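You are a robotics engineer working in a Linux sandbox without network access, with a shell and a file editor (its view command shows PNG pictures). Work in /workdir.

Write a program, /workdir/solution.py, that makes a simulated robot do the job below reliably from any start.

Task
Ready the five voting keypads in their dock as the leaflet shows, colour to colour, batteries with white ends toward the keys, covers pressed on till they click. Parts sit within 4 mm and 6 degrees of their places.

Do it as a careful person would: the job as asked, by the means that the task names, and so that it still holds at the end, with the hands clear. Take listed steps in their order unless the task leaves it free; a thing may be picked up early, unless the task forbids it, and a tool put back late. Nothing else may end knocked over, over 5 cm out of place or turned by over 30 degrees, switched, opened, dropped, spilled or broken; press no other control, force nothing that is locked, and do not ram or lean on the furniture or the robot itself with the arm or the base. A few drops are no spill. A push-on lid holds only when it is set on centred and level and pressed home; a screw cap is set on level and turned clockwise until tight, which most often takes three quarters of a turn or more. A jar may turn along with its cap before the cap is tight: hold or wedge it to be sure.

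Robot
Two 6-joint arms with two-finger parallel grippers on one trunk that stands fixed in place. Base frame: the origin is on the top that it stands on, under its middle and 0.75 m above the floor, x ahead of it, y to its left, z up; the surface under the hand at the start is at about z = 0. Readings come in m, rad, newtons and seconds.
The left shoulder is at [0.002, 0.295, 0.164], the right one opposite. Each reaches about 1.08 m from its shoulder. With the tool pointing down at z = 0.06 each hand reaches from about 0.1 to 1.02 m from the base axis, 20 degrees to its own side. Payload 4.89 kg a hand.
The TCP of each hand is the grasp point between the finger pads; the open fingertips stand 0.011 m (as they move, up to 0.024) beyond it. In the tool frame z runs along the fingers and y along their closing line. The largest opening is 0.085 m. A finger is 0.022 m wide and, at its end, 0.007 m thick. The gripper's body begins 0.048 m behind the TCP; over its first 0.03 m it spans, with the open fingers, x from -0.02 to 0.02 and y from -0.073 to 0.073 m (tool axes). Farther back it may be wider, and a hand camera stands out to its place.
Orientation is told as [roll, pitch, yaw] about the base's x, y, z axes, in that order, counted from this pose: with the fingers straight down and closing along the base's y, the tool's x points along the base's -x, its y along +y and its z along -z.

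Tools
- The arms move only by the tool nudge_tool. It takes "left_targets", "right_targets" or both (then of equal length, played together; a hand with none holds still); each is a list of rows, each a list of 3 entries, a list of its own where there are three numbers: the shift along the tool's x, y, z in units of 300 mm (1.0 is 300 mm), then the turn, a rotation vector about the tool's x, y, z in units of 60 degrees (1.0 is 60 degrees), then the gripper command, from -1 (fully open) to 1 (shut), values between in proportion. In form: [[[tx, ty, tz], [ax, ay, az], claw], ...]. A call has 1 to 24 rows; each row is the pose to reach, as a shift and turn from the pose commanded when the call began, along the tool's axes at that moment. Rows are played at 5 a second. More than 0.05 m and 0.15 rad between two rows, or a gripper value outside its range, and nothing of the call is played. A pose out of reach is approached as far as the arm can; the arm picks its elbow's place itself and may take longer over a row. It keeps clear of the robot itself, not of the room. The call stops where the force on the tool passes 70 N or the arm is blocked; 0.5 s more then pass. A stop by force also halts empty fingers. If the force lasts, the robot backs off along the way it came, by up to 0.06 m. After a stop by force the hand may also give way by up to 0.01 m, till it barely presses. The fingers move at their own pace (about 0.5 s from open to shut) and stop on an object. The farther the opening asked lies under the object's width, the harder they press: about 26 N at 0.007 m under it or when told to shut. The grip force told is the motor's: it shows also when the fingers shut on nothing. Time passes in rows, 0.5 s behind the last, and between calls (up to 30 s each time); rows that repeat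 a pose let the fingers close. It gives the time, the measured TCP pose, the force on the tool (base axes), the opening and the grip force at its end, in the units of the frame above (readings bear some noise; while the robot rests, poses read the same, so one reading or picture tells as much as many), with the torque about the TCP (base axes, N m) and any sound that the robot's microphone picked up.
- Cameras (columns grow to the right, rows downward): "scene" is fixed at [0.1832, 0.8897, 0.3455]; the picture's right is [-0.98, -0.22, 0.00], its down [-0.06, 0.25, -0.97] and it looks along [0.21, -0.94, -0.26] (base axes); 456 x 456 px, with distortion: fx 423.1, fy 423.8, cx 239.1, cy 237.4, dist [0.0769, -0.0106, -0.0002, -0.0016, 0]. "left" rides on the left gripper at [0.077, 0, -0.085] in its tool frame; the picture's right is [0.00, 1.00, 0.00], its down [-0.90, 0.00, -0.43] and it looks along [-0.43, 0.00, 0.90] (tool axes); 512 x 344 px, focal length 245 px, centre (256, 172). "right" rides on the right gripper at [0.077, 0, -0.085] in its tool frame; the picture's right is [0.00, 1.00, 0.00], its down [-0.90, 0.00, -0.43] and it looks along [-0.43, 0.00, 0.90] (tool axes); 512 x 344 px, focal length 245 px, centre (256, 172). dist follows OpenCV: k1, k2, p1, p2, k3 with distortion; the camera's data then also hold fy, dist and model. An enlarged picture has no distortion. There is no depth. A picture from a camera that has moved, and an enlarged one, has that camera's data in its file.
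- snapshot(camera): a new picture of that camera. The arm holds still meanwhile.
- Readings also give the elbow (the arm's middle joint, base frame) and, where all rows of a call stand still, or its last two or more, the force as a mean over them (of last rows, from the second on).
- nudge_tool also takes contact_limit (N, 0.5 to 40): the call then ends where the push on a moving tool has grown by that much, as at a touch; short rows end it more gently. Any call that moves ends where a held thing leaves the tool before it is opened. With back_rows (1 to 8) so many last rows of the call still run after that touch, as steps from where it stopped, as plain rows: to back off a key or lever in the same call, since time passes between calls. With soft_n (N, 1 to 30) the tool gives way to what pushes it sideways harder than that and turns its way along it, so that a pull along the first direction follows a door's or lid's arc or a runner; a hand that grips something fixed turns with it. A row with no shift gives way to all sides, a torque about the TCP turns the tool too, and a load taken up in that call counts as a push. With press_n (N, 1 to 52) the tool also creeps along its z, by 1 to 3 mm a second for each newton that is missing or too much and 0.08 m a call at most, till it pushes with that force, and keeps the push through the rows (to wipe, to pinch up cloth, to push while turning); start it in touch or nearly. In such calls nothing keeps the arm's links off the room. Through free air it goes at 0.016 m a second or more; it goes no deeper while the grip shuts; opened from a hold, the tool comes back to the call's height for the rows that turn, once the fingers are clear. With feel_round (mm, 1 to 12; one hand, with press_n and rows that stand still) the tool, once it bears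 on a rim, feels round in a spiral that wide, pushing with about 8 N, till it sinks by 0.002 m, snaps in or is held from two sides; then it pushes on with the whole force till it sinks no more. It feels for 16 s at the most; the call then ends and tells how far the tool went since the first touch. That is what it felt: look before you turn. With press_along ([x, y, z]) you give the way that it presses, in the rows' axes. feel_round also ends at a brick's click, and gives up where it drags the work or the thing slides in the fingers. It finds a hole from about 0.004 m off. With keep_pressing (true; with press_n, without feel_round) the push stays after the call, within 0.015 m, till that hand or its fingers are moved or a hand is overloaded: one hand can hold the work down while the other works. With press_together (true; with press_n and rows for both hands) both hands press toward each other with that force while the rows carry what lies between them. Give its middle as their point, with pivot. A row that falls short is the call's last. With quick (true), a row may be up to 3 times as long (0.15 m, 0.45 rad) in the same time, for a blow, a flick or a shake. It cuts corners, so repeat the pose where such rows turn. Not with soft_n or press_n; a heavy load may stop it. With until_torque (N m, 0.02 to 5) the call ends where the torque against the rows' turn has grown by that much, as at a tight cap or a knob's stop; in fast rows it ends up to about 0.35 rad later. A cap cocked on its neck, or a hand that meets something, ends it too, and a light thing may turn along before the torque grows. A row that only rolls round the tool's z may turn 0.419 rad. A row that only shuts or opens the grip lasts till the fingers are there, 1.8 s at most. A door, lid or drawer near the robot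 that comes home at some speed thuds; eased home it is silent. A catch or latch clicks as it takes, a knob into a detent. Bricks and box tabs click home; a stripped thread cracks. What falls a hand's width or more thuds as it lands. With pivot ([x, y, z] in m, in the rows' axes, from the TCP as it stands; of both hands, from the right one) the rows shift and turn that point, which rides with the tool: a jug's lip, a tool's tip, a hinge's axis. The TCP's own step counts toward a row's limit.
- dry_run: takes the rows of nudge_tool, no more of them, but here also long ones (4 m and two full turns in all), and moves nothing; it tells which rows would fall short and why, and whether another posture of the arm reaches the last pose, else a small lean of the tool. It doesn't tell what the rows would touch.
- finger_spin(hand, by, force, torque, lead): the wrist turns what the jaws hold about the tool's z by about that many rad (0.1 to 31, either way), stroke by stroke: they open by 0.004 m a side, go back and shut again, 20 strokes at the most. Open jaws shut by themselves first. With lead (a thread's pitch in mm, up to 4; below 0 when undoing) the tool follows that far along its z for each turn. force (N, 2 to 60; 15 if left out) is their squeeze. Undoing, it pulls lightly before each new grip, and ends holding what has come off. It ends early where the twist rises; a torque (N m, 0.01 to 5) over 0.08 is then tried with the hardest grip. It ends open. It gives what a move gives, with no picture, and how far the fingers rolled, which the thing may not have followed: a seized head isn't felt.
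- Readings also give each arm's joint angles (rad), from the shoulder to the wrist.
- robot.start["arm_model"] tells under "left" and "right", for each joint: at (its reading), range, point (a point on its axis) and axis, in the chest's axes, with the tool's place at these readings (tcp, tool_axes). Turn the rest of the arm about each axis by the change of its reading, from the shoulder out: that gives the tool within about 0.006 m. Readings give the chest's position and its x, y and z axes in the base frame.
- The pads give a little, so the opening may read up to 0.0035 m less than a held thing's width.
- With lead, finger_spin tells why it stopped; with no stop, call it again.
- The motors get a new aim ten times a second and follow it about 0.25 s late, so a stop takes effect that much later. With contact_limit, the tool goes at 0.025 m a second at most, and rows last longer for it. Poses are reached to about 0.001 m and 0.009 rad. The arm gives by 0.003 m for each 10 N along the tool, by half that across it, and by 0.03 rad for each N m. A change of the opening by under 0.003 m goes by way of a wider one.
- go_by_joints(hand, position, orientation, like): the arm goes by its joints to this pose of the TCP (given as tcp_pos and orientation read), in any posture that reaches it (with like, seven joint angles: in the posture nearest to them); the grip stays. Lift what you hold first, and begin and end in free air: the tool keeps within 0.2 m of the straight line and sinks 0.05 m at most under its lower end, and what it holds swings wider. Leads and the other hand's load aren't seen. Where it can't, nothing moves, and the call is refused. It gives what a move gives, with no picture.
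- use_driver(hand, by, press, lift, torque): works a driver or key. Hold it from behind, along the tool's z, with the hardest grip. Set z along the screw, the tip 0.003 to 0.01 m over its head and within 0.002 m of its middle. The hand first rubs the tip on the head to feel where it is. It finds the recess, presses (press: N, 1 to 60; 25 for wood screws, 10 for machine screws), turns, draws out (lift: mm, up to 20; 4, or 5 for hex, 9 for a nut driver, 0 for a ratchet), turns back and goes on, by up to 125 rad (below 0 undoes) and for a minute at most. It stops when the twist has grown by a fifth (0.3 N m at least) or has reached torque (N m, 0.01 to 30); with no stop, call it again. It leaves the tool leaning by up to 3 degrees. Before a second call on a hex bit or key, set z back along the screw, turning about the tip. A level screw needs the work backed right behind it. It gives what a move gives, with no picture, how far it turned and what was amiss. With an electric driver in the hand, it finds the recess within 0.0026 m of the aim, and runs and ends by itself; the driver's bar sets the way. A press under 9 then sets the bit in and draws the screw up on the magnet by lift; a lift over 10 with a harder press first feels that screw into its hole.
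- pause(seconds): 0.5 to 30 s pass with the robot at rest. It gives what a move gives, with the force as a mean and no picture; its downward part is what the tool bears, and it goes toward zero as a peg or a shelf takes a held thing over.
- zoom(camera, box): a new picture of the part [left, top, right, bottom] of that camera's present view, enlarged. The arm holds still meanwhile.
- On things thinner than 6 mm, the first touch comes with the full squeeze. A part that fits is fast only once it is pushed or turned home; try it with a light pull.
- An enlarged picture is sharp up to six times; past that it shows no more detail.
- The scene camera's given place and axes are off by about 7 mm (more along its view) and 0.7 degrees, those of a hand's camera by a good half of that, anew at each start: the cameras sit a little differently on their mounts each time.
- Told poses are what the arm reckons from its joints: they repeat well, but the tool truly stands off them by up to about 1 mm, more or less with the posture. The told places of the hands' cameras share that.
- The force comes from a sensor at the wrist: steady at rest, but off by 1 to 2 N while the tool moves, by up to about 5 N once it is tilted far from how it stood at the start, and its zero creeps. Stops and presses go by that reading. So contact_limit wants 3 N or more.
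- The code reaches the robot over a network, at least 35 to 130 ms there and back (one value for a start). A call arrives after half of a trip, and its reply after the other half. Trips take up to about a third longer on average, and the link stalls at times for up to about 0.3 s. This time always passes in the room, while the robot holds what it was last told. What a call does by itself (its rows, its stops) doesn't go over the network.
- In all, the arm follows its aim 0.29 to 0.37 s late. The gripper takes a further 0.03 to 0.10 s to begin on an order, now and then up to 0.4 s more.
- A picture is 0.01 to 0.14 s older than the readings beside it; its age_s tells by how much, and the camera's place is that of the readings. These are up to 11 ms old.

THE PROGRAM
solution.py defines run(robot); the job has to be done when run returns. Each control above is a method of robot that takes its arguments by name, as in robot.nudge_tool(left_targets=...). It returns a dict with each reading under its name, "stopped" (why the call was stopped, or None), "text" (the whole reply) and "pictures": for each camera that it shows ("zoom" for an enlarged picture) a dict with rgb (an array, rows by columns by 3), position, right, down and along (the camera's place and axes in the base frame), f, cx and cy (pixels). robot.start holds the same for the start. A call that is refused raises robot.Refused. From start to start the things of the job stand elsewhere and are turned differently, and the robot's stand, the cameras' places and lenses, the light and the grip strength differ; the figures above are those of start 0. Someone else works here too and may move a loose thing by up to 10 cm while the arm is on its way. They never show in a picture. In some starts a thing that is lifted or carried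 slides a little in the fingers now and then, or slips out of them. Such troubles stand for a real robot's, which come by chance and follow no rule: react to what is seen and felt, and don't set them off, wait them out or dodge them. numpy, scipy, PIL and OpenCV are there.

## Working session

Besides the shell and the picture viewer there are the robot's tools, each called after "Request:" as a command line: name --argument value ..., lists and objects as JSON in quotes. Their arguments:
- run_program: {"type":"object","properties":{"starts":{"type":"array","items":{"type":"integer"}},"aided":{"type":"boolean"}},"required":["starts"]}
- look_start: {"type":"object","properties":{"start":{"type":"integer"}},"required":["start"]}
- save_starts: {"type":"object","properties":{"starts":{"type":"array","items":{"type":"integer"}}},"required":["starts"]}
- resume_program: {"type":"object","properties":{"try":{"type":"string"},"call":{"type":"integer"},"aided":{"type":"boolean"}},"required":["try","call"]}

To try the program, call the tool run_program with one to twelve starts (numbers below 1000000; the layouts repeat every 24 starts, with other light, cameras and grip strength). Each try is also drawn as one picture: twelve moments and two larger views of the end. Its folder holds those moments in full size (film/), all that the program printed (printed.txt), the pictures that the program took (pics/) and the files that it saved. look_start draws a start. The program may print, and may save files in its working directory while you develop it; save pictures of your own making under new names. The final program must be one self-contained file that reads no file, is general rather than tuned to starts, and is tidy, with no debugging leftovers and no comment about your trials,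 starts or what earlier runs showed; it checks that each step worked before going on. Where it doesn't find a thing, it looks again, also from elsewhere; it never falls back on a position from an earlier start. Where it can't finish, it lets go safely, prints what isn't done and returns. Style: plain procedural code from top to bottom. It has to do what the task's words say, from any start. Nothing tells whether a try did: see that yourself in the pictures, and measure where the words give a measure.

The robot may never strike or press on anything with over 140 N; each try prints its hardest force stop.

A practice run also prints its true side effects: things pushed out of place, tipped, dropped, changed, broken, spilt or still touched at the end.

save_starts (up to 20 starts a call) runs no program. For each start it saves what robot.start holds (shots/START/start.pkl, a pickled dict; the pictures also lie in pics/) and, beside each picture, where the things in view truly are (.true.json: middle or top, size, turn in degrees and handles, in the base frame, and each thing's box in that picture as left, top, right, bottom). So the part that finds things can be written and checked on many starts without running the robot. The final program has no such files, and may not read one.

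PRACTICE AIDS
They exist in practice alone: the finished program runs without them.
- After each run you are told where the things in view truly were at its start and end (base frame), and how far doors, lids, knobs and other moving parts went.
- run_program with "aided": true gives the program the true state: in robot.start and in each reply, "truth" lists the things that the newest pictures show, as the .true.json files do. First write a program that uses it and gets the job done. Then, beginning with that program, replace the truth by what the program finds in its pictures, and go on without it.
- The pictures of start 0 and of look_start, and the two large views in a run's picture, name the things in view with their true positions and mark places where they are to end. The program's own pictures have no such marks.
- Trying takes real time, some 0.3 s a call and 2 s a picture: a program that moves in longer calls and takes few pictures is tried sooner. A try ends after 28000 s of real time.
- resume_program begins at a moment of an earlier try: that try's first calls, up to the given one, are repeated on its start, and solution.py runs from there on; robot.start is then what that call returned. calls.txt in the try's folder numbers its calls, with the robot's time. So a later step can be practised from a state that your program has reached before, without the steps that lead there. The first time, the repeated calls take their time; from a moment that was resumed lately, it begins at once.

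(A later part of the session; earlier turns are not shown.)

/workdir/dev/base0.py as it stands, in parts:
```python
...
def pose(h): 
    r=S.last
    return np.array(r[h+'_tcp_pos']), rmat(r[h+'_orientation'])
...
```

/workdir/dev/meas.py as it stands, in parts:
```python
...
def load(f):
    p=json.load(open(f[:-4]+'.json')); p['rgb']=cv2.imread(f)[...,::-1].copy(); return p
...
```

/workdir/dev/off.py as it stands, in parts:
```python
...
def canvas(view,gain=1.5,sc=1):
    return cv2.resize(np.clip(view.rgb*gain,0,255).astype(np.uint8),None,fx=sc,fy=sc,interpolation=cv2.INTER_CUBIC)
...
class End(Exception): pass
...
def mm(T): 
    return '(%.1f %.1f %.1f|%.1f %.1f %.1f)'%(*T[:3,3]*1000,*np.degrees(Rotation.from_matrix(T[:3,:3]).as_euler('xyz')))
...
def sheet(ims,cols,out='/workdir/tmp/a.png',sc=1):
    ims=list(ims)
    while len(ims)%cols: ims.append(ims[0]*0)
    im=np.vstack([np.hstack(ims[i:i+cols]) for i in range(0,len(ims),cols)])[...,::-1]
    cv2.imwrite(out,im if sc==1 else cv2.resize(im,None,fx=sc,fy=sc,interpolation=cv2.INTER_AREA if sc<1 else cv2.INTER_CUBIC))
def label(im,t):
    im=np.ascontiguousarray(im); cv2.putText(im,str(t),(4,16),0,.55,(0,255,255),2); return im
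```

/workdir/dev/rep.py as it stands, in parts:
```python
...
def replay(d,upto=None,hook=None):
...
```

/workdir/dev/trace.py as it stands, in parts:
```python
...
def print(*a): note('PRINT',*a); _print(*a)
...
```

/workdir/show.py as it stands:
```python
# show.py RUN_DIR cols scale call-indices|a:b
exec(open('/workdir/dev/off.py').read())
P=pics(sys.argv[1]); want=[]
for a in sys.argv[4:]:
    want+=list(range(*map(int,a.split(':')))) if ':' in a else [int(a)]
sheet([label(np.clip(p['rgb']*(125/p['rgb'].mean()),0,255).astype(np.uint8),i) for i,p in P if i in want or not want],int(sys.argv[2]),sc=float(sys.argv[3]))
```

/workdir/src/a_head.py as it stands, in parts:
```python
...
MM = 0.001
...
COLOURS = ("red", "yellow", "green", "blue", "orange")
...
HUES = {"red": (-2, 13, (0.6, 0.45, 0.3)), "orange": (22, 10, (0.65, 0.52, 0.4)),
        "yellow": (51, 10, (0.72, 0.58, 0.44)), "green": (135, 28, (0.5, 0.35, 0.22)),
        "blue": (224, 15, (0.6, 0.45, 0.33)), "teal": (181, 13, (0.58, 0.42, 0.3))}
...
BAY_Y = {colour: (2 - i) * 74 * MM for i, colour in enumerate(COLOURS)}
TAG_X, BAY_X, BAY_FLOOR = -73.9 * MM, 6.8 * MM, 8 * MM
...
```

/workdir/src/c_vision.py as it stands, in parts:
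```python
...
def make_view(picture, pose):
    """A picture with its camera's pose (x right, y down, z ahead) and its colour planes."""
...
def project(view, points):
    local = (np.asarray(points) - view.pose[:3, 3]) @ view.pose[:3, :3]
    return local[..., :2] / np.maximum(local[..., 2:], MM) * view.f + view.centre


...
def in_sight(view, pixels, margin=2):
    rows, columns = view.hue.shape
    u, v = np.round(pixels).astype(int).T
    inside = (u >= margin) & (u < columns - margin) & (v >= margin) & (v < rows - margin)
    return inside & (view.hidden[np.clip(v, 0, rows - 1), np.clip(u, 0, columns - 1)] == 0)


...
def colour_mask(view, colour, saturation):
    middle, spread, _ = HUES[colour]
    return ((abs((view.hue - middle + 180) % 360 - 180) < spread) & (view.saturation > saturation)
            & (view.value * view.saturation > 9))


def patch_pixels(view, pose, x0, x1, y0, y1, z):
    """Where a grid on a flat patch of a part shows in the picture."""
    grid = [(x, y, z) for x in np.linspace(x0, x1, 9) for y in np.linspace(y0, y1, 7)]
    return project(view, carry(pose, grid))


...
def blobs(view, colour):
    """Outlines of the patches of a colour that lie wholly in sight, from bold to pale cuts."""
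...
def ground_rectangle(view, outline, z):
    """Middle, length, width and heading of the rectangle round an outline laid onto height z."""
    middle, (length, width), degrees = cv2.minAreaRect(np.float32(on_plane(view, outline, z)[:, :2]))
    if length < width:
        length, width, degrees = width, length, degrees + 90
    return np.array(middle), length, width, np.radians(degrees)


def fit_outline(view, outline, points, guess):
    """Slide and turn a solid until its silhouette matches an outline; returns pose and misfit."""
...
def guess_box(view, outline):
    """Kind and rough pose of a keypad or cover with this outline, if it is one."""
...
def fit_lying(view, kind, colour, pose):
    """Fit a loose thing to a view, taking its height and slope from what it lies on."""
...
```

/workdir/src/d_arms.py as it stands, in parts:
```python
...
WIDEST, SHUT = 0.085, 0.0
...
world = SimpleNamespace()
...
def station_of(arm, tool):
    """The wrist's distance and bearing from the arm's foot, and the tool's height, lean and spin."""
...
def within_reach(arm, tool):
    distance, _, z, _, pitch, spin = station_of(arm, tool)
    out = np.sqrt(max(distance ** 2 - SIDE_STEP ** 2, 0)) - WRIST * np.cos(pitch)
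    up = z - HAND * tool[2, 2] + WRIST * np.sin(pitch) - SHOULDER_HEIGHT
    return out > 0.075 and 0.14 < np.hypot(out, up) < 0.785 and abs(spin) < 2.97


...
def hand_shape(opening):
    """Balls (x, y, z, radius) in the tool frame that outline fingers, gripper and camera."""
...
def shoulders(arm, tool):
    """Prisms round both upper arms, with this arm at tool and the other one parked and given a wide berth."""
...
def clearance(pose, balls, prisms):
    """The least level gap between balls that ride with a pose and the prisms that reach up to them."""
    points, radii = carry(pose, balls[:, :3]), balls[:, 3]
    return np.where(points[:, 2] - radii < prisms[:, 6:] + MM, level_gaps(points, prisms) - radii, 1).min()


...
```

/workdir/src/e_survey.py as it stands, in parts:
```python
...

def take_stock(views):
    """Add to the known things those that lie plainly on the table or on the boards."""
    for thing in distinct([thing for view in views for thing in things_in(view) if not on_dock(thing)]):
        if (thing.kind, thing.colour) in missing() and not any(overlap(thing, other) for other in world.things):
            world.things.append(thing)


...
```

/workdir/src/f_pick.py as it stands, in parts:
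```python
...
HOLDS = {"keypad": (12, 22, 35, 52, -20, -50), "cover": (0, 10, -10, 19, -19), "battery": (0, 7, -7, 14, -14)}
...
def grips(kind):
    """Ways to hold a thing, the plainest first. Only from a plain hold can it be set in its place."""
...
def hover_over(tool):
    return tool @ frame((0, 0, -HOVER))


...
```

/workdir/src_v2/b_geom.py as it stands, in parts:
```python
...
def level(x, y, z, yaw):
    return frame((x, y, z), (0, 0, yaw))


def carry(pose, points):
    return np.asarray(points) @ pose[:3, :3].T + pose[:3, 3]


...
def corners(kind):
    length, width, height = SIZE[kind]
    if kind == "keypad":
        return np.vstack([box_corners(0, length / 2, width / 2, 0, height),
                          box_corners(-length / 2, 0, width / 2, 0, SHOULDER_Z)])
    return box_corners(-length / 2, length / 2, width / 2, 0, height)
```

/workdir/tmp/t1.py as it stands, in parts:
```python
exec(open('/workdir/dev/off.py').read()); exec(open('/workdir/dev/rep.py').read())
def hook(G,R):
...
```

View /workdir/tmp/a.png

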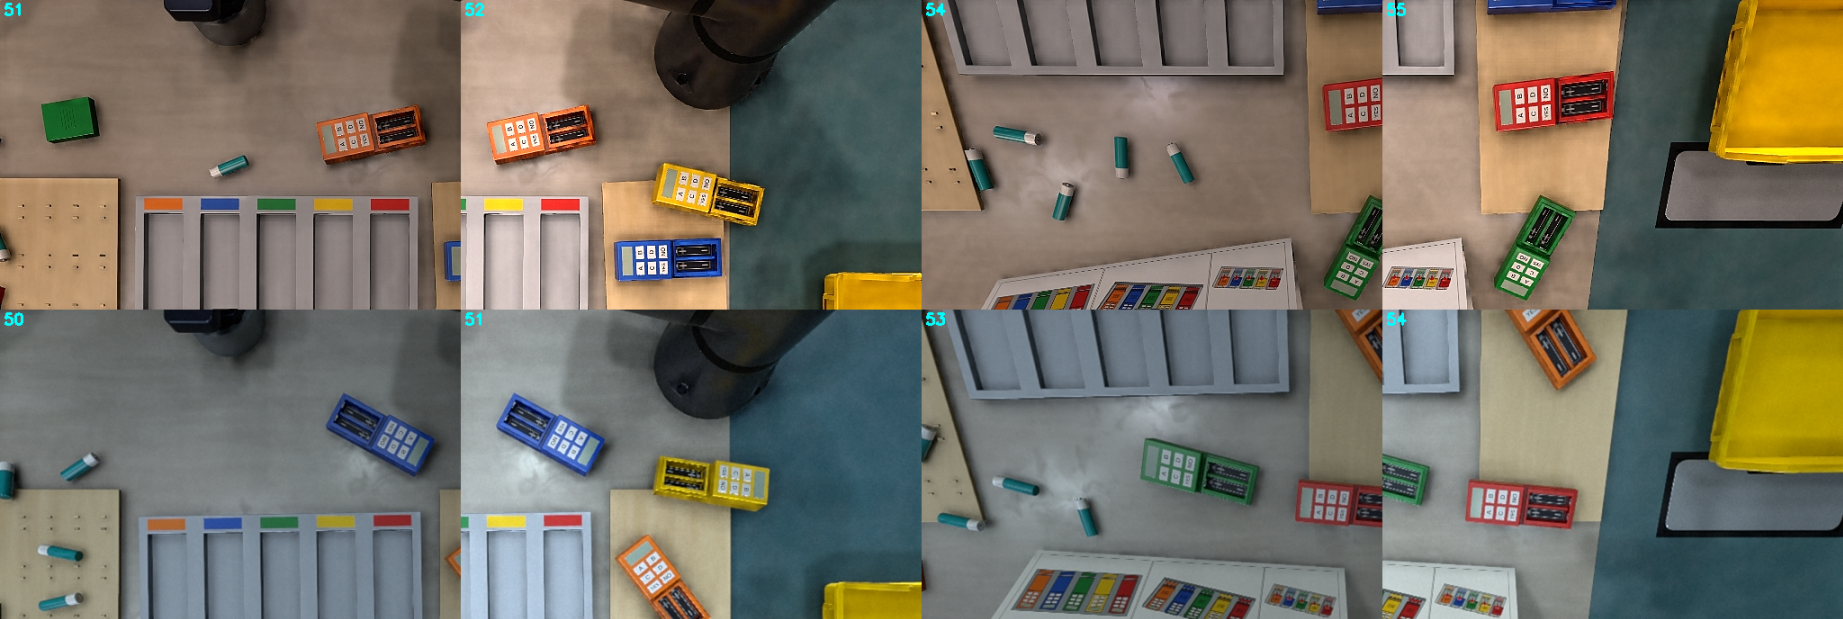

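```bash
cd /workdir && mkdir -p cache && cat > dev/cache.py <<'EOF'
# cache.py RUN... : store the sweep views and the world as at take_stock
exec(open('/workdir/dev/off.py').read()); exec(open('/workdir/dev/rep.py').read())
import os
for d in sys.argv[1:]:
    out='/workdir/cache/'+os.path.basename(d)+'.pkl'
    if os.path.exists(out): continue
    def hook(G,R):
        def ts(views):
            w=G['world']
            pickle.dump(dict(views=[dict(pic=v.pic,vpose=v.pose,hidden=np.packbits(v.hidden),tool=v.tool,i=v.index) for v in views],boards=w.boards,dock=w.dock,leaflet=w.leaflet,fixtures=w.fixtures,
               arms=[{k:v for k,v in vars(a).items()} for a in w.arms]),open(out,'wb')); raise End()
        G['take_stock']=ts
    replay(d,70,hook)
EOF
cat >> dev/off.py <<'EOF'

def load_cache(name):
    c=pickle.load(open('/workdir/cache/%s.pkl'%name,'rb')); views=[]
    for f in c['views']:
        v=make_view(f['pic'],f['vpose']); v.hidden=np.unpackbits(f['hidden'])[:v.hue.size].reshape(v.hue.shape).copy(); v.tool=f['tool']; v.index=f['i']; views.append(v)
    world.boards,world.dock,world.leaflet,world.fixtures=c['boards'],c['dock'],c['leaflet'],c['fixtures']
    world.arms=[SimpleNamespace(**a) for a in c['arms']]; world.things=[]; world.balked=[]; world.busy=world.arms[0]
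    world.seats=[SimpleNamespace(kind=k,colour=col,side=s,shade='teal' if k=='battery' else col,thing=None,tries=0,doubts=0,pressed=False) for k,s in (("keypad", 0), ("battery", 1), ("battery", -1), ("cover", 0)) for col in COLOURS]
    return views
EOF
export OMP_NUM_THREADS=1; (timeout 500 python3 dev/cache.py runs/018_start1[01]* >/dev/null 2>&1 &) ; timeout 500 python3 dev/cache.py runs/018_start9* runs/017_* runs/016_* > /dev/null; sleep 20; ls cache; grep -h STOCK runs/01[678]*/notes.txt | cut -c1-120
```

```text
016_start73.pkl
016_start86.pkl
016_start95.pkl
017_start74.pkl
017_start81.pkl
017_start86.pkl
018_start100.pkl
018_start101.pkl
018_start102.pkl
018_start103.pkl
018_start104.pkl
018_start107.pkl
018_start109.pkl
018_start113.pkl
018_start116.pkl
018_start117.pkl
018_start96.pkl
018_start99.pkl
[49] STOCK missing [] dock (290.7 120.5 -0.4|0.0 0.3 0.5)
[49] STOCK missing [('cover', 'green')] dock (274.4 84.2 -0.8|-0.1 0.3 -120.6)
[49] STOCK missing [] dock (401.1 56.2 -0.9|0.1 0.1 -91.4)
[56] STOCK missing [] dock (340.3 70.0 -0.3|-0.0 0.2 0.1)
[56] STOCK missing [] dock (329.0 61.0 -1.0|-0.0 0.3 -2.7)
[57] STOCK missing [('cover', 'green')] dock (274.3 84.3 -1.0|-0.1 0.3 -120.8)
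[56] STOCK missing [] dock (340.2 69.2 -0.1|-0.1 0.2 0.1)
[56] STOCK missing [('keypad', 'yellow')] dock (340.0 69.6 -0.0|-0.0 0.3 -0.0)
[52] STOCK missing [] dock (339.5 118.2 -0.8|-0.0 0.2 -4.4)
[56] STOCK missing [] dock (344.1 83.5 -0.2|-0.0 0.1 -0.1)
[56] STOCK missing [] dock (343.0 23.7 -1.0|-0.0 0.3 0.3)
[64] STOCK missing [] dock (285.0 21.8 -0.8|-0.0 0.3 -0.1)
[55] STOCK missing [('keypad', 'red'), ('keypad', 'orange')] dock (350.0 74.8 -0.7|-0.0 0.2 0.8)
[57] STOCK missing [] dock (339.9 -30.3 -0.7|-0.0 0.3 -0.2)
[56] STOCK missing [] dock (340.3 70.0 -0.4|-0.0 0.2 -0.2)
[52] STOCK missing [] dock (305.0 56.1 -1.1|-0.2 0.3 -89.3)
[49] STOCK missing [] dock (445.3 21.0 -0.1|0.0 0.2 -173.3)
[56] STOCK missing [] dock (340.2 69.8 -0.0|-0.1 0.2 -0.1)
```

```bash
cd /workdir && cat > tmp/t2.py <<'EOF'
exec(open('/workdir/dev/off.py').read())
ims=[]
for name,idx,colour in (('018_start101',52,'yellow'),('018_start109',54,'red')):
    views=load_cache(name); v=[x for x in views if x.index==idx][0]
    for s in HUES[colour][2]:
        m=colour_mask(v,colour,s); im=canvas(v,1.2); im[m]=(255,0,255); ims.append(label(im,s))
    for o in blobs(v,colour):
        mid,l,w,yaw=ground_rectangle(v,o,0.015); print(name,mid,'%.3f %.3f'%(l,w),end=' ')
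        k,p=guess_box(v,o)
        if 0.115<l<0.18:
            print([round(fit_outline(v,o,corners('keypad'),level(*mid,0.003,yaw+f))[1]*1000,1) for f in (0,np.pi)],end=' ')
        if k: t=fit_lying(v,k,colour,p); print(k,mm(p),mm(t.pose),t.quality,end='')
        print()
    print(np.array(world.boards))
sheet(ims,3)
EOF
python3 tmp/t2.py
```

```text
018_start101 [0.282 0.447] 0.061 0.022 
018_start101 [0.266 0.143] 0.047 0.012 
018_start101 [0.247 0.473] 0.034 0.018 
018_start101 [0.243 0.382] 0.071 0.051 cover (242.9 381.8 9.6|0.0 0.0 77.1) (241.9 382.2 7.4|9.6 -9.2 75.6) 0.7083333333333334
018_start101 [0.282 0.448] 0.062 0.022 
018_start101 [0.266 0.143] 0.049 0.013 
018_start101 [0.246 0.473] 0.037 0.019 
018_start101 [0.243 0.382] 0.071 0.051 cover (242.9 381.8 9.6|0.0 0.0 77.1) (241.9 382.2 7.4|9.6 -9.2 75.6) 0.7083333333333334
018_start101 [0.282 0.448] 0.062 0.023 
018_start101 [0.266 0.143] 0.049 0.013 
018_start101 [0.246 0.474] 0.038 0.020 
018_start101 [0.243 0.382] 0.071 0.051 cover (242.9 381.8 9.6|0.0 0.0 77.1) (241.9 382.2 7.4|9.6 -9.2 75.6) 0.7083333333333334
[[ 0.409 -0.257  0.     0.177  0.115  0.     0.01 ]
 [ 0.411  0.36   0.039  0.177  0.081  0.     0.008]]
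018_start109 [0.712 0.187] 0.025 0.017 
018_start109 [0.563 0.342] 0.020 0.012 
018_start109 [0.565 0.375] 0.059 0.049 cover (571.0 382.6 -23.7|0.0 0.0 83.6) (565.6 373.1 8.4|-4.6 3.0 83.5) 0.8333333333333334
018_start109 [0.54 0.33] 0.026 0.009 
018_start109 [0.536 0.301] 0.018 0.004 
018_start109 [0.563 0.337] 0.137 0.052 [np.float64(1.2), np.float64(1.0)] keypad (563.8 338.7 -5.4|0.0 0.0 -95.4) (560.4 335.9 9.4|-0.6 -0.4 -95.5) 0.9496402877697842
018_start109 [0.713 0.309] 0.014 0.014 
018_start109 [0.564 0.337] 0.139 0.054 [np.float64(0.9), np.float64(0.7)] keypad (563.2 337.5 -0.5|0.0 0.0 -95.6) (560.4 335.9 9.4|-0.6 -0.5 -95.5) 0.9460431654676259
[[ 0.407 -0.259  0.     0.177  0.115  0.     0.01 ]
 [ 0.409  0.363  0.     0.177  0.081  0.     0.008]]
```

View /workdir/tmp/a.png

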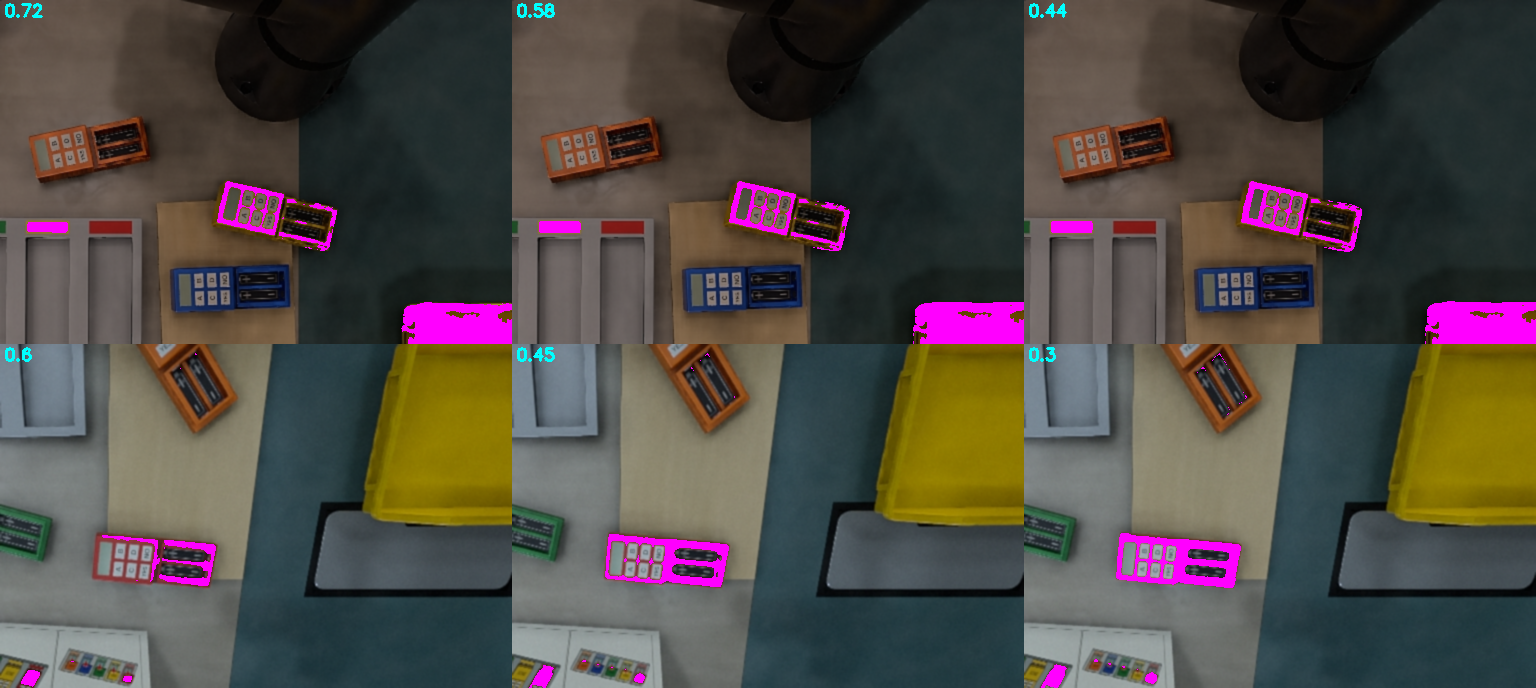

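```bash
cd /workdir && cat > tmp/t3.py <<'EOF'
exec(open('/workdir/dev/off.py').read())
import os
def hs(rgb):
    h=cv2.cvtColor(np.float32([[rgb]]),cv2.COLOR_RGB2HSV)[0,0]; return (h[0]+60)%360-60,h[1]
for f in sorted(os.listdir('cache')):
    if f.startswith('016_start86'): continue
    views=load_cache(f[:-4])
    for arm,vs in (('R',views[:4]),('L',views[4:])):
        greys=[]
        for v in vs:
            pts=[(x,y*MM,0.018) for y in (-111,-37,37,111) for x in np.linspace(-0.07,0.07,8)]
            px=project(v,carry(world.dock,pts)); px=px[in_sight(v,px)].round().astype(int)
            if len(px)>8: g=np.median(v.rgb[px[:,1],px[:,0]],axis=0); greys.append(g/g.mean())
        g=np.median(greys,axis=0); out=''
        for c in COLOURS:
            vals=[]
            for v in vs:
                px=patch_pixels(v,world.dock,TAG_X-.003,TAG_X+.003,BAY_Y[c]-.018,BAY_Y[c]+.018,0.018); px=px[in_sight(v,px)].round().astype(int)
                if len(px)>30: vals.append(np.median(v.rgb[px[:,1],px[:,0]],axis=0))
            if vals: a=np.median(vals,axis=0); out+=' | %4.0f %.2f >%4.0f %.2f'%(*hs(a),*hs(a/g))
            else: out+=' |'+' '*21
        print(f[9:-4].rjust(3),arm,g.round(2),'%.3f'%np.ptp(greys,axis=0).max(),out)
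EOF
python3 tmp/t3.py
```

```text
 73 R [0.93 1.01 1.06] 0.000  |    2 0.87 >   2 0.89 |   52 0.95 >  47 0.96 |  139 0.81 > 137 0.79 |  220 0.83 > 219 0.80 |   27 0.83 >  25 0.85
 73 L [0.94 1.01 1.06] 0.003  |    1 0.83 >   1 0.85 |   50 0.82 >  46 0.84 |  140 0.65 > 136 0.63 |  221 0.73 > 221 0.69 |   25 0.75 >  23 0.78
 95 R [0.97 1.   1.03] 0.007  |    3 0.88 >   3 0.88 |   50 0.97 >  48 0.97 |  136 0.81 > 134 0.80 |  220 0.84 > 220 0.83 |   26 0.92 >  25 0.92
 95 L [0.95 1.01 1.04] 0.002  |    3 0.75 >   3 0.77 |   50 0.82 >  47 0.84 |  135 0.61 > 132 0.59 |  222 0.72 > 222 0.69 |   26 0.80 >  24 0.82
 74 R [0.97 1.01 1.03] 0.003  |    2 0.89 >   2 0.90 |   49 0.96 >  47 0.96 |  135 0.79 > 134 0.78 |  220 0.80 > 220 0.79 |   26 0.85 >  25 0.86
 74 L [0.97 1.   1.03] 0.005  |    1 0.78 >   2 0.79 |   49 0.85 >  47 0.86 |  137 0.65 > 135 0.64 |  221 0.72 > 221 0.71 |   25 0.80 >  24 0.81
 81 R [0.95 0.99 1.06] 0.003  |    1 0.88 >   2 0.90 |   50 0.96 >  48 0.96 |  138 0.78 > 135 0.77 |  221 0.81 > 220 0.79 |   26 0.83 >  25 0.85
 81 L [0.93 1.   1.06] 0.003  |    1 0.74 >   2 0.77 |   51 0.81 >  47 0.84 |  140 0.63 > 135 0.60 |  222 0.72 > 221 0.69 |   25 0.76 >  24 0.79
 86 R [0.96 0.99 1.05] 0.000  |    2 0.85 >   2 0.86 |   49 0.95 >  48 0.95 |  136 0.79 > 134 0.78 |  221 0.86 > 220 0.85 |   26 0.93 >  25 0.93
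 86 L [0.94 1.01 1.05] 0.003  |    2 0.70 >   2 0.73 |   50 0.82 >  47 0.84 |  138 0.67 > 135 0.65 |  221 0.77 > 221 0.74 |   26 0.83 >  24 0.85
100 R [0.92 1.   1.08] 0.015  |    1 0.83 >   2 0.86 |   52 0.92 >  47 0.93 |  140 0.73 > 135 0.71 |  221 0.78 > 220 0.74 |   26 0.79 >  25 0.82
100 L [0.96 0.98 1.05] 0.005  |    1 0.74 >   2 0.77 |   48 0.82 >  47 0.84 |  135 0.56 > 130 0.55 |  224 0.67 > 223 0.64 |   24 0.76 >  24 0.78
101 R [1. 1. 1.] 0.015  |    2 0.89 >   2 0.89 |   48 0.95 >  48 0.95 |  134 0.75 > 134 0.75 |  220 0.78 > 220 0.78 |   25 0.84 >  25 0.84
101 L [1.06 0.98 0.96] 0.003  |    2 0.83 >   2 0.81 |   43 0.89 >  47 0.88 |  130 0.62 > 133 0.65 |  222 0.69 > 222 0.72 |   22 0.85 >  24 0.83
102 R [0.96 0.99 1.06] 0.000  |    2 0.87 >   2 0.89 |   49 0.95 >  48 0.96 |  137 0.77 > 134 0.76 |  221 0.81 > 220 0.79 |   26 0.84 >  25 0.86
102 L [0.95 0.98 1.07] 0.011  |    1 0.77 >   2 0.80 |   49 0.84 >  47 0.86 |  137 0.60 > 131 0.59 |  224 0.70 > 222 0.66 |   24 0.77 >  24 0.79
103 R [0.96 0.99 1.05] 0.026  |    2 0.85 >   2 0.86 |   50 0.93 >  48 0.94 |  138 0.73 > 135 0.72 |  221 0.77 > 220 0.74 |   26 0.81 >  25 0.83
103 L [0.95 0.98 1.07] 0.005  |   -1 0.72 >   1 0.75 |   48 0.81 >  47 0.83 |  139 0.59 > 133 0.58 |  224 0.70 > 222 0.66 |   23 0.74 >  23 0.77
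104 R [0.94 1.01 1.05] 0.014  |    2 0.85 >   2 0.86 |   51 0.92 >  48 0.93 |  137 0.74 > 135 0.72 |  220 0.77 > 220 0.74 |   26 0.80 >  24 0.82
104 L [0.92 1.   1.07] 0.009  |    1 0.74 >   2 0.78 |   51 0.82 >  47 0.84 |  139 0.65 > 134 0.62 |  221 0.74 > 221 0.70 |   26 0.77 >  24 0.81
107 R [0.91 0.98 1.11] 0.000  |   -0 0.81 >   1 0.85 |   51 0.90 >  47 0.92 |  143 0.72 > 136 0.69 |  223 0.77 > 221 0.72 |   25 0.75 >  24 0.80
107 L [0.91 0.98 1.12] 0.000  |   -2 0.68 >   2 0.72 |   51 0.77 >  47 0.81 |  143 0.62 > 133 0.59 |  223 0.74 > 221 0.67 |   25 0.75 >  24 0.80
109 R [0.92 0.99 1.09] 0.004  |    1 0.85 >   2 0.87 |   51 0.93 >  48 0.94 |  141 0.77 > 137 0.75 |  221 0.80 > 219 0.77 |   26 0.79 >  25 0.82
109 L [0.89 1.   1.11] 0.009  |   -1 0.70 >   1 0.75 |   53 0.77 >  47 0.82 |  142 0.61 > 133 0.57 |  222 0.72 > 222 0.65 |   25 0.70 >  23 0.76
113 R [0.93 0.99 1.08] 0.001  |    1 0.84 >   2 0.87 |   51 0.92 >  47 0.93 |  140 0.72 > 136 0.71 |  221 0.78 > 220 0.74 |   26 0.83 >  24 0.85
113 L [0.95 0.99 1.06] 0.003  |    0 0.71 >   2 0.74 |   49 0.79 >  46 0.81 |  139 0.60 > 133 0.58 |  223 0.71 > 222 0.67 |   24 0.77 >  24 0.79
116 R [0.99 1.01 1.  ] 0.005  |    2 0.88 >   2 0.88 |   49 0.95 >  48 0.95 |  135 0.76 > 135 0.75 |  220 0.78 > 220 0.78 |   25 0.83 >  25 0.83
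116 L [0.91 1.03 1.07] 0.002  |    1 0.74 >   1 0.78 |   54 0.82 >  47 0.85 |  141 0.68 > 137 0.64 |  220 0.75 > 220 0.71 |   27 0.75 >  23 0.79
117 R [0.93 1.   1.07] 0.000  |    2 0.86 >   2 0.88 |   51 0.95 >  47 0.95 |  138 0.80 > 135 0.78 |  220 0.86 > 220 0.84 |   27 0.91 >  25 0.92
117 L [0.93 1.   1.07] 0.006  |    0 0.71 >   2 0.75 |   50 0.83 >  46 0.85 |  140 0.68 > 135 0.65 |  222 0.77 > 221 0.74 |   25 0.81 >  23 0.84
 96 R [0.95 1.01 1.05] 0.000  |    1 0.83 >   2 0.85 |   51 0.94 >  47 0.94 |  138 0.78 > 136 0.77 |  219 0.85 > 219 0.84 |   28 0.92 >  26 0.93
 96 L [0.94 1.01 1.05] 0.000  |    1 0.71 >   2 0.74 |   50 0.82 >  46 0.84 |  138 0.64 > 134 0.62 |  221 0.73 > 221 0.70 |   26 0.80 >  24 0.82
 99 R [0.93 1.   1.07] 0.003  |    1 0.88 >   1 0.89 |   51 0.95 >  48 0.96 |  138 0.80 > 135 0.78 |  221 0.82 > 220 0.79 |   26 0.83 >  25 0.85
 99 L [0.95 1.   1.05] 0.003  |    0 0.77 >   1 0.79 |   49 0.85 >  47 0.87 |  139 0.67 > 135 0.66 |  221 0.75 > 220 0.73 |   25 0.79 >  24 0.81
```

```bash
cd /workdir && grep -E "DRY|NO APPR" runs/018_start109/notes.txt | head -8 | cut -c1-260; python3 - <<'EOF'
exec(open('/workdir/dev/off.py').read())
st,L=pickle.load(open('runs/018_start109/log.pkl','rb'))
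for i in range(138,152):
    n,k,r=L[i]
    if n=='dry_run': print(i,len(list(k.values())[0]),r['text'][:600])
views=load_cache('018_start109')
world.grips={k:grips(k) for k in HOLDS}
take_stock(views)
t=[t for t in world.things if t.colour=='yellow' and t.kind=='keypad'][0]; print(mm(t.pose))
for arm in world.arms:
    print(arm.name,arm.foot)
    for g in world.grips['keypad']:
        tool=t.pose@g.tool
        if abs(g.tool[2,3]-0.032)>0.003: continue
        if within_reach(arm,tool) and within_reach(arm,hover_over(tool)):
            b=hand_shape(WIDEST)[-8:]
            c=[clearance(p,b,np.vstack([world.fixtures,shoulders(arm,p)]))*1000 for p in (tool,hover_over(tool))]
            if min(c)>-5: print('  ',mm(g.tool),np.round(c),station_of(arm,tool).round(2))
EOF
```

```text
[144]   DRY right hand would fall short: row 13 (row 13: the arm would meet the robot's body; short by 0.02 m and 0.0 rad; no clear posture reaches the last pose 
[145]   NO APPROACH right (194.4 330.3 99.2|-167.7 24.7 -95.4)
[147]   DRY right hand would fall short: row 11, 14 (row 11: the arm would meet the robot's body; short by 0.019 m and 0.0 rad; no clear posture reaches the last 
[148]   NO APPROACH right (194.4 330.3 99.2|167.7 -24.7 84.6)
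[149]   DRY right hand would fall short: row 19 (row 19: the arm would meet the robot's body; short by 0.024 m and 0.0 rad; no clear posture reaches the last pose
[150]   NO APPROACH right (193.1 315.9 91.9|-166.2 35.9 -92.4)
[151]   DRY right hand would fall short: row 14 (row 14: the arm would meet the robot's body; short by 0.024 m and 0.0 rad; no clear posture reaches the last pose
[152]   NO APPROACH right (193.1 315.9 91.9|166.2 -35.9 87.6)
143 13 right hand would fall short: row 13 (row 13: the arm would meet the robot's body; short by 0.02 m and 0.0 rad; no clear posture reaches the last pose from here; it does with the tool turned by [-0.157, 0.209, 0.035] rad about the base axes)
144 9 every row is in reach
146 14 right hand would fall short: row 11, 14 (row 11: the arm would meet the robot's body; short by 0.019 m and 0.0 rad; no clear posture reaches the last pose from here; it does with the tool turned by [0.017, 0.244, 0.105] rad about the base axes)
147 10 every row is in reach
148 19 right hand would fall short: row 19 (row 19: the arm would meet the robot's body; short by 0.024 m and 0.0 rad; no clear posture reaches the last pose from here; it does with the tool turned by [-0.175, 0.175, 0.07] rad about the base axes)
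149 15 every row is in reach
150 14 right hand would fall short: row 14 (row 14: the arm would meet the robot's body; short by 0.024 m and 0.0 rad; no clear posture reaches the last pose from here; it does with the tool turned by [0.0, 0.209, 0.157] rad about the base axes)
151 10 every row is in reach
(227.7 411.1 8.2|-11.2 -2.3 79.9)
left [0.06 0.42]
right [ 0.06 -0.42]
   (-24.5 0.0 31.7|180.0 22.9 180.0) [-2.  1.] [ 0.72  1.44  0.04 -0.12 -0.46  0.18]
   (-26.9 0.0 31.6|180.0 34.4 180.0) [ 5. 20.] [ 0.68  1.43  0.04 -0.07 -0.66  0.22]
   (-52.2 0.0 30.8|180.0 11.5 180.0) [3. 0.] [ 0.74  1.44  0.04 -0.16 -0.26  0.15]
   (-26.9 0.0 31.6|180.0 -34.4 -0.0) [ 5. 20.] [ 0.68  1.43  0.04 -0.07 -0.66 -2.92]
   (-54.5 0.0 31.7|180.0 22.9 180.0) [11. 21.] [ 0.69  1.44  0.04 -0.12 -0.46  0.19]
   (-54.5 0.0 31.7|180.0 -22.9 -0.0) [11. 21.] [ 0.69  1.44  0.04 -0.12 -0.46 -2.95]
   (-56.9 0.0 31.6|180.0 34.4 180.0) [20. 43.] [ 0.65  1.43  0.04 -0.06 -0.66  0.23]
   (-56.9 0.0 31.6|180.0 -34.4 -0.0) [20. 38.] [ 0.65  1.43  0.04 -0.06 -0.66 -2.92]
```

```bash
cd /workdir && grep -E "^\[(28[0-9]|29[0-9]|3[0-7][0-9]|38[0-3])\]" runs/018_start117/notes.txt | grep -vE "inhand|keypad \[|press|snap|DRY" | cut -c1-330 | head -48; python3 show.py runs/018_start117 4 0.8 283:350
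```

```text
[284]    felt [ 0.02 -0.72 -0.33] [-0.2  1.  -0.9] tipz 13.2  
[287]   picked True [ 0.71  0.13 -0.03  0.14 -6.12 37.64] q 0.60/2 w 14.4
[294]    felt [ 0.46  0.17 -1.73] [-0.6  1.  -0.3] tipz 30.7  
[298]    felt [ 0.3  -0.05 -7.  ] [-0.2  1.1 -0.1] tipz 32.2 touch 
[300] PICK battery -> ('green', -1) right cost 9.2 room 4.7 FETCH  (596.9 -416.2 -0.0|0.0 -1.4 100.6) grip (0.0 0.0 32.0|180.0 0.0 -90.0) t=482
[305]    felt [ 0.5  -0.26 -0.28] [-0.2  0.4  0. ] tipz 14.6  
[308] PRINT Setback: the battery was not gripped.
[311] REVIEW missing [('battery', 'teal')] dock (305.1 55.6 -0.6|-0.4 0.2 -89.2)
[311]  SPOTS battery teal [[ 595. -393.   20.]]
[315]  FALLEN battery teal ('(594.8 -387.0 0.1|-0.0 -1.9 95.7)', '0.83') q 0.83/60
[315] PICK battery -> ('green', -1) right cost 9.8 room 5.4 FETCH fallen (594.8 -387.0 0.1|-0.0 -1.9 95.7) grip (0.0 -5.0 32.0|180.0 0.0 -90.0) t=512
[320]    felt [ 0.53  0.29 -0.4 ] [-0.3  0.2 -0.3] tipz 14.6  
[321]    stop/sound: stopped in row 1 (right hand): the force on the tool passed its limit at 70 N (the readings are from after the stop); the commanded pose is now the measured one None
[323] PRINT Setback: the battery was not gripped.
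[326] REVIEW missing [('battery', 'teal')] dock (305.1 55.6 -0.6|-0.4 0.2 -89.2)
[326]  SPOTS battery teal [[ 593. -371.   20.]]
[330]  FALLEN battery teal ('(595.1 -365.4 0.7|0.1 -1.1 93.6)', '0.75') q 0.79/60
[330] PICK battery -> ('green', -1) right cost 10.4 room 4.7 FETCH fallen (595.1 -365.4 0.7|0.1 -1.1 93.6) grip (0.0 -5.0 32.0|180.0 0.0 -90.0) t=546
[335]    felt [ 0.17 -0.43  0.8 ] [ 0.6  0.7 -0.3] tipz 13.5  
[338] PRINT Setback: the battery was not gripped.
[341] REVIEW missing [('battery', 'teal')] dock (305.1 55.6 -0.6|-0.4 0.2 -89.2)
[341]  SPOTS battery teal [[ 593. -345.   20.]]
[345]  FALLEN battery teal ('(595.3 -339.6 0.5|0.0 0.6 93.2)', '0.88') q 0.92/60
[345] PICK battery -> ('green', -1) right cost 10.1 room 3.7 FETCH fallen (595.3 -339.6 0.5|0.0 0.6 93.2) grip (0.0 -7.5 23.6|180.0 0.0 90.0) t=582
[349]    felt [ 0.7  -0.29  0.17] [0.3 0.9 0.1] tipz 4.6  
[351]   picked True [ 0.34 -0.25 -0.62  0.   -5.03 -3.53] q 1.00/1 w 50.3
[351] ASIDE
[354]    felt [ 0.38  0.46 -6.54] [0.4 0.9 0.5] tipz 3.1 touch 
[356]   aside at [ 575. -220.    0.]
[356] PICK battery -> ('green', -1) right cost 0.5 room 4.4 direct  (575.0 -220.0 0.0|0.0 0.0 -177.0) grip (0.0 0.0 26.8|180.0 0.0 -0.0) t=609
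[360]    felt [-0.51  0.36  0.29] [0.  0.7 0.2] tipz 2.8  
[362]   picked True [-0.05  0.39 -0.01  0.   -1.38 -0.14] q 1.00/2 w 14.0
[367]    felt [-0.29  0.17 -0.86] [ 0.3  1.  -0.2] tipz 29.9  
[371]    felt [-0.65 -0.43 -6.6 ] [-0.1  1.  -0.2] tipz 31.8 touch 
[373] PICK battery -> ('blue', -1) right cost 116.8 room -0.7 direct  (379.0 -138.4 -0.0|-0.0 0.1 18.6) grip (7.0 0.0 26.8|180.0 0.0 180.0) t=637
[375] PRINT Setback: the battery is not where it was.
[377] REVIEW missing [('battery', 'teal')] dock (305.1 55.6 -0.6|-0.4 0.2 -89.2)
[377]  SPOTS battery teal [[ 407. -177.   20.]]
[381]  FALLEN battery teal ('(400.5 -178.0 -0.2|0.1 -3.4 177.3)', '0.83') q 0.85/60
[381] PICK battery -> ('blue', -1) right cost 0.0 room 7.0 direct fallen (400.5 -178.0 -0.2|0.1 -3.4 177.3) grip (0.0 0.0 26.8|180.0 0.0 180.0) t=660
```

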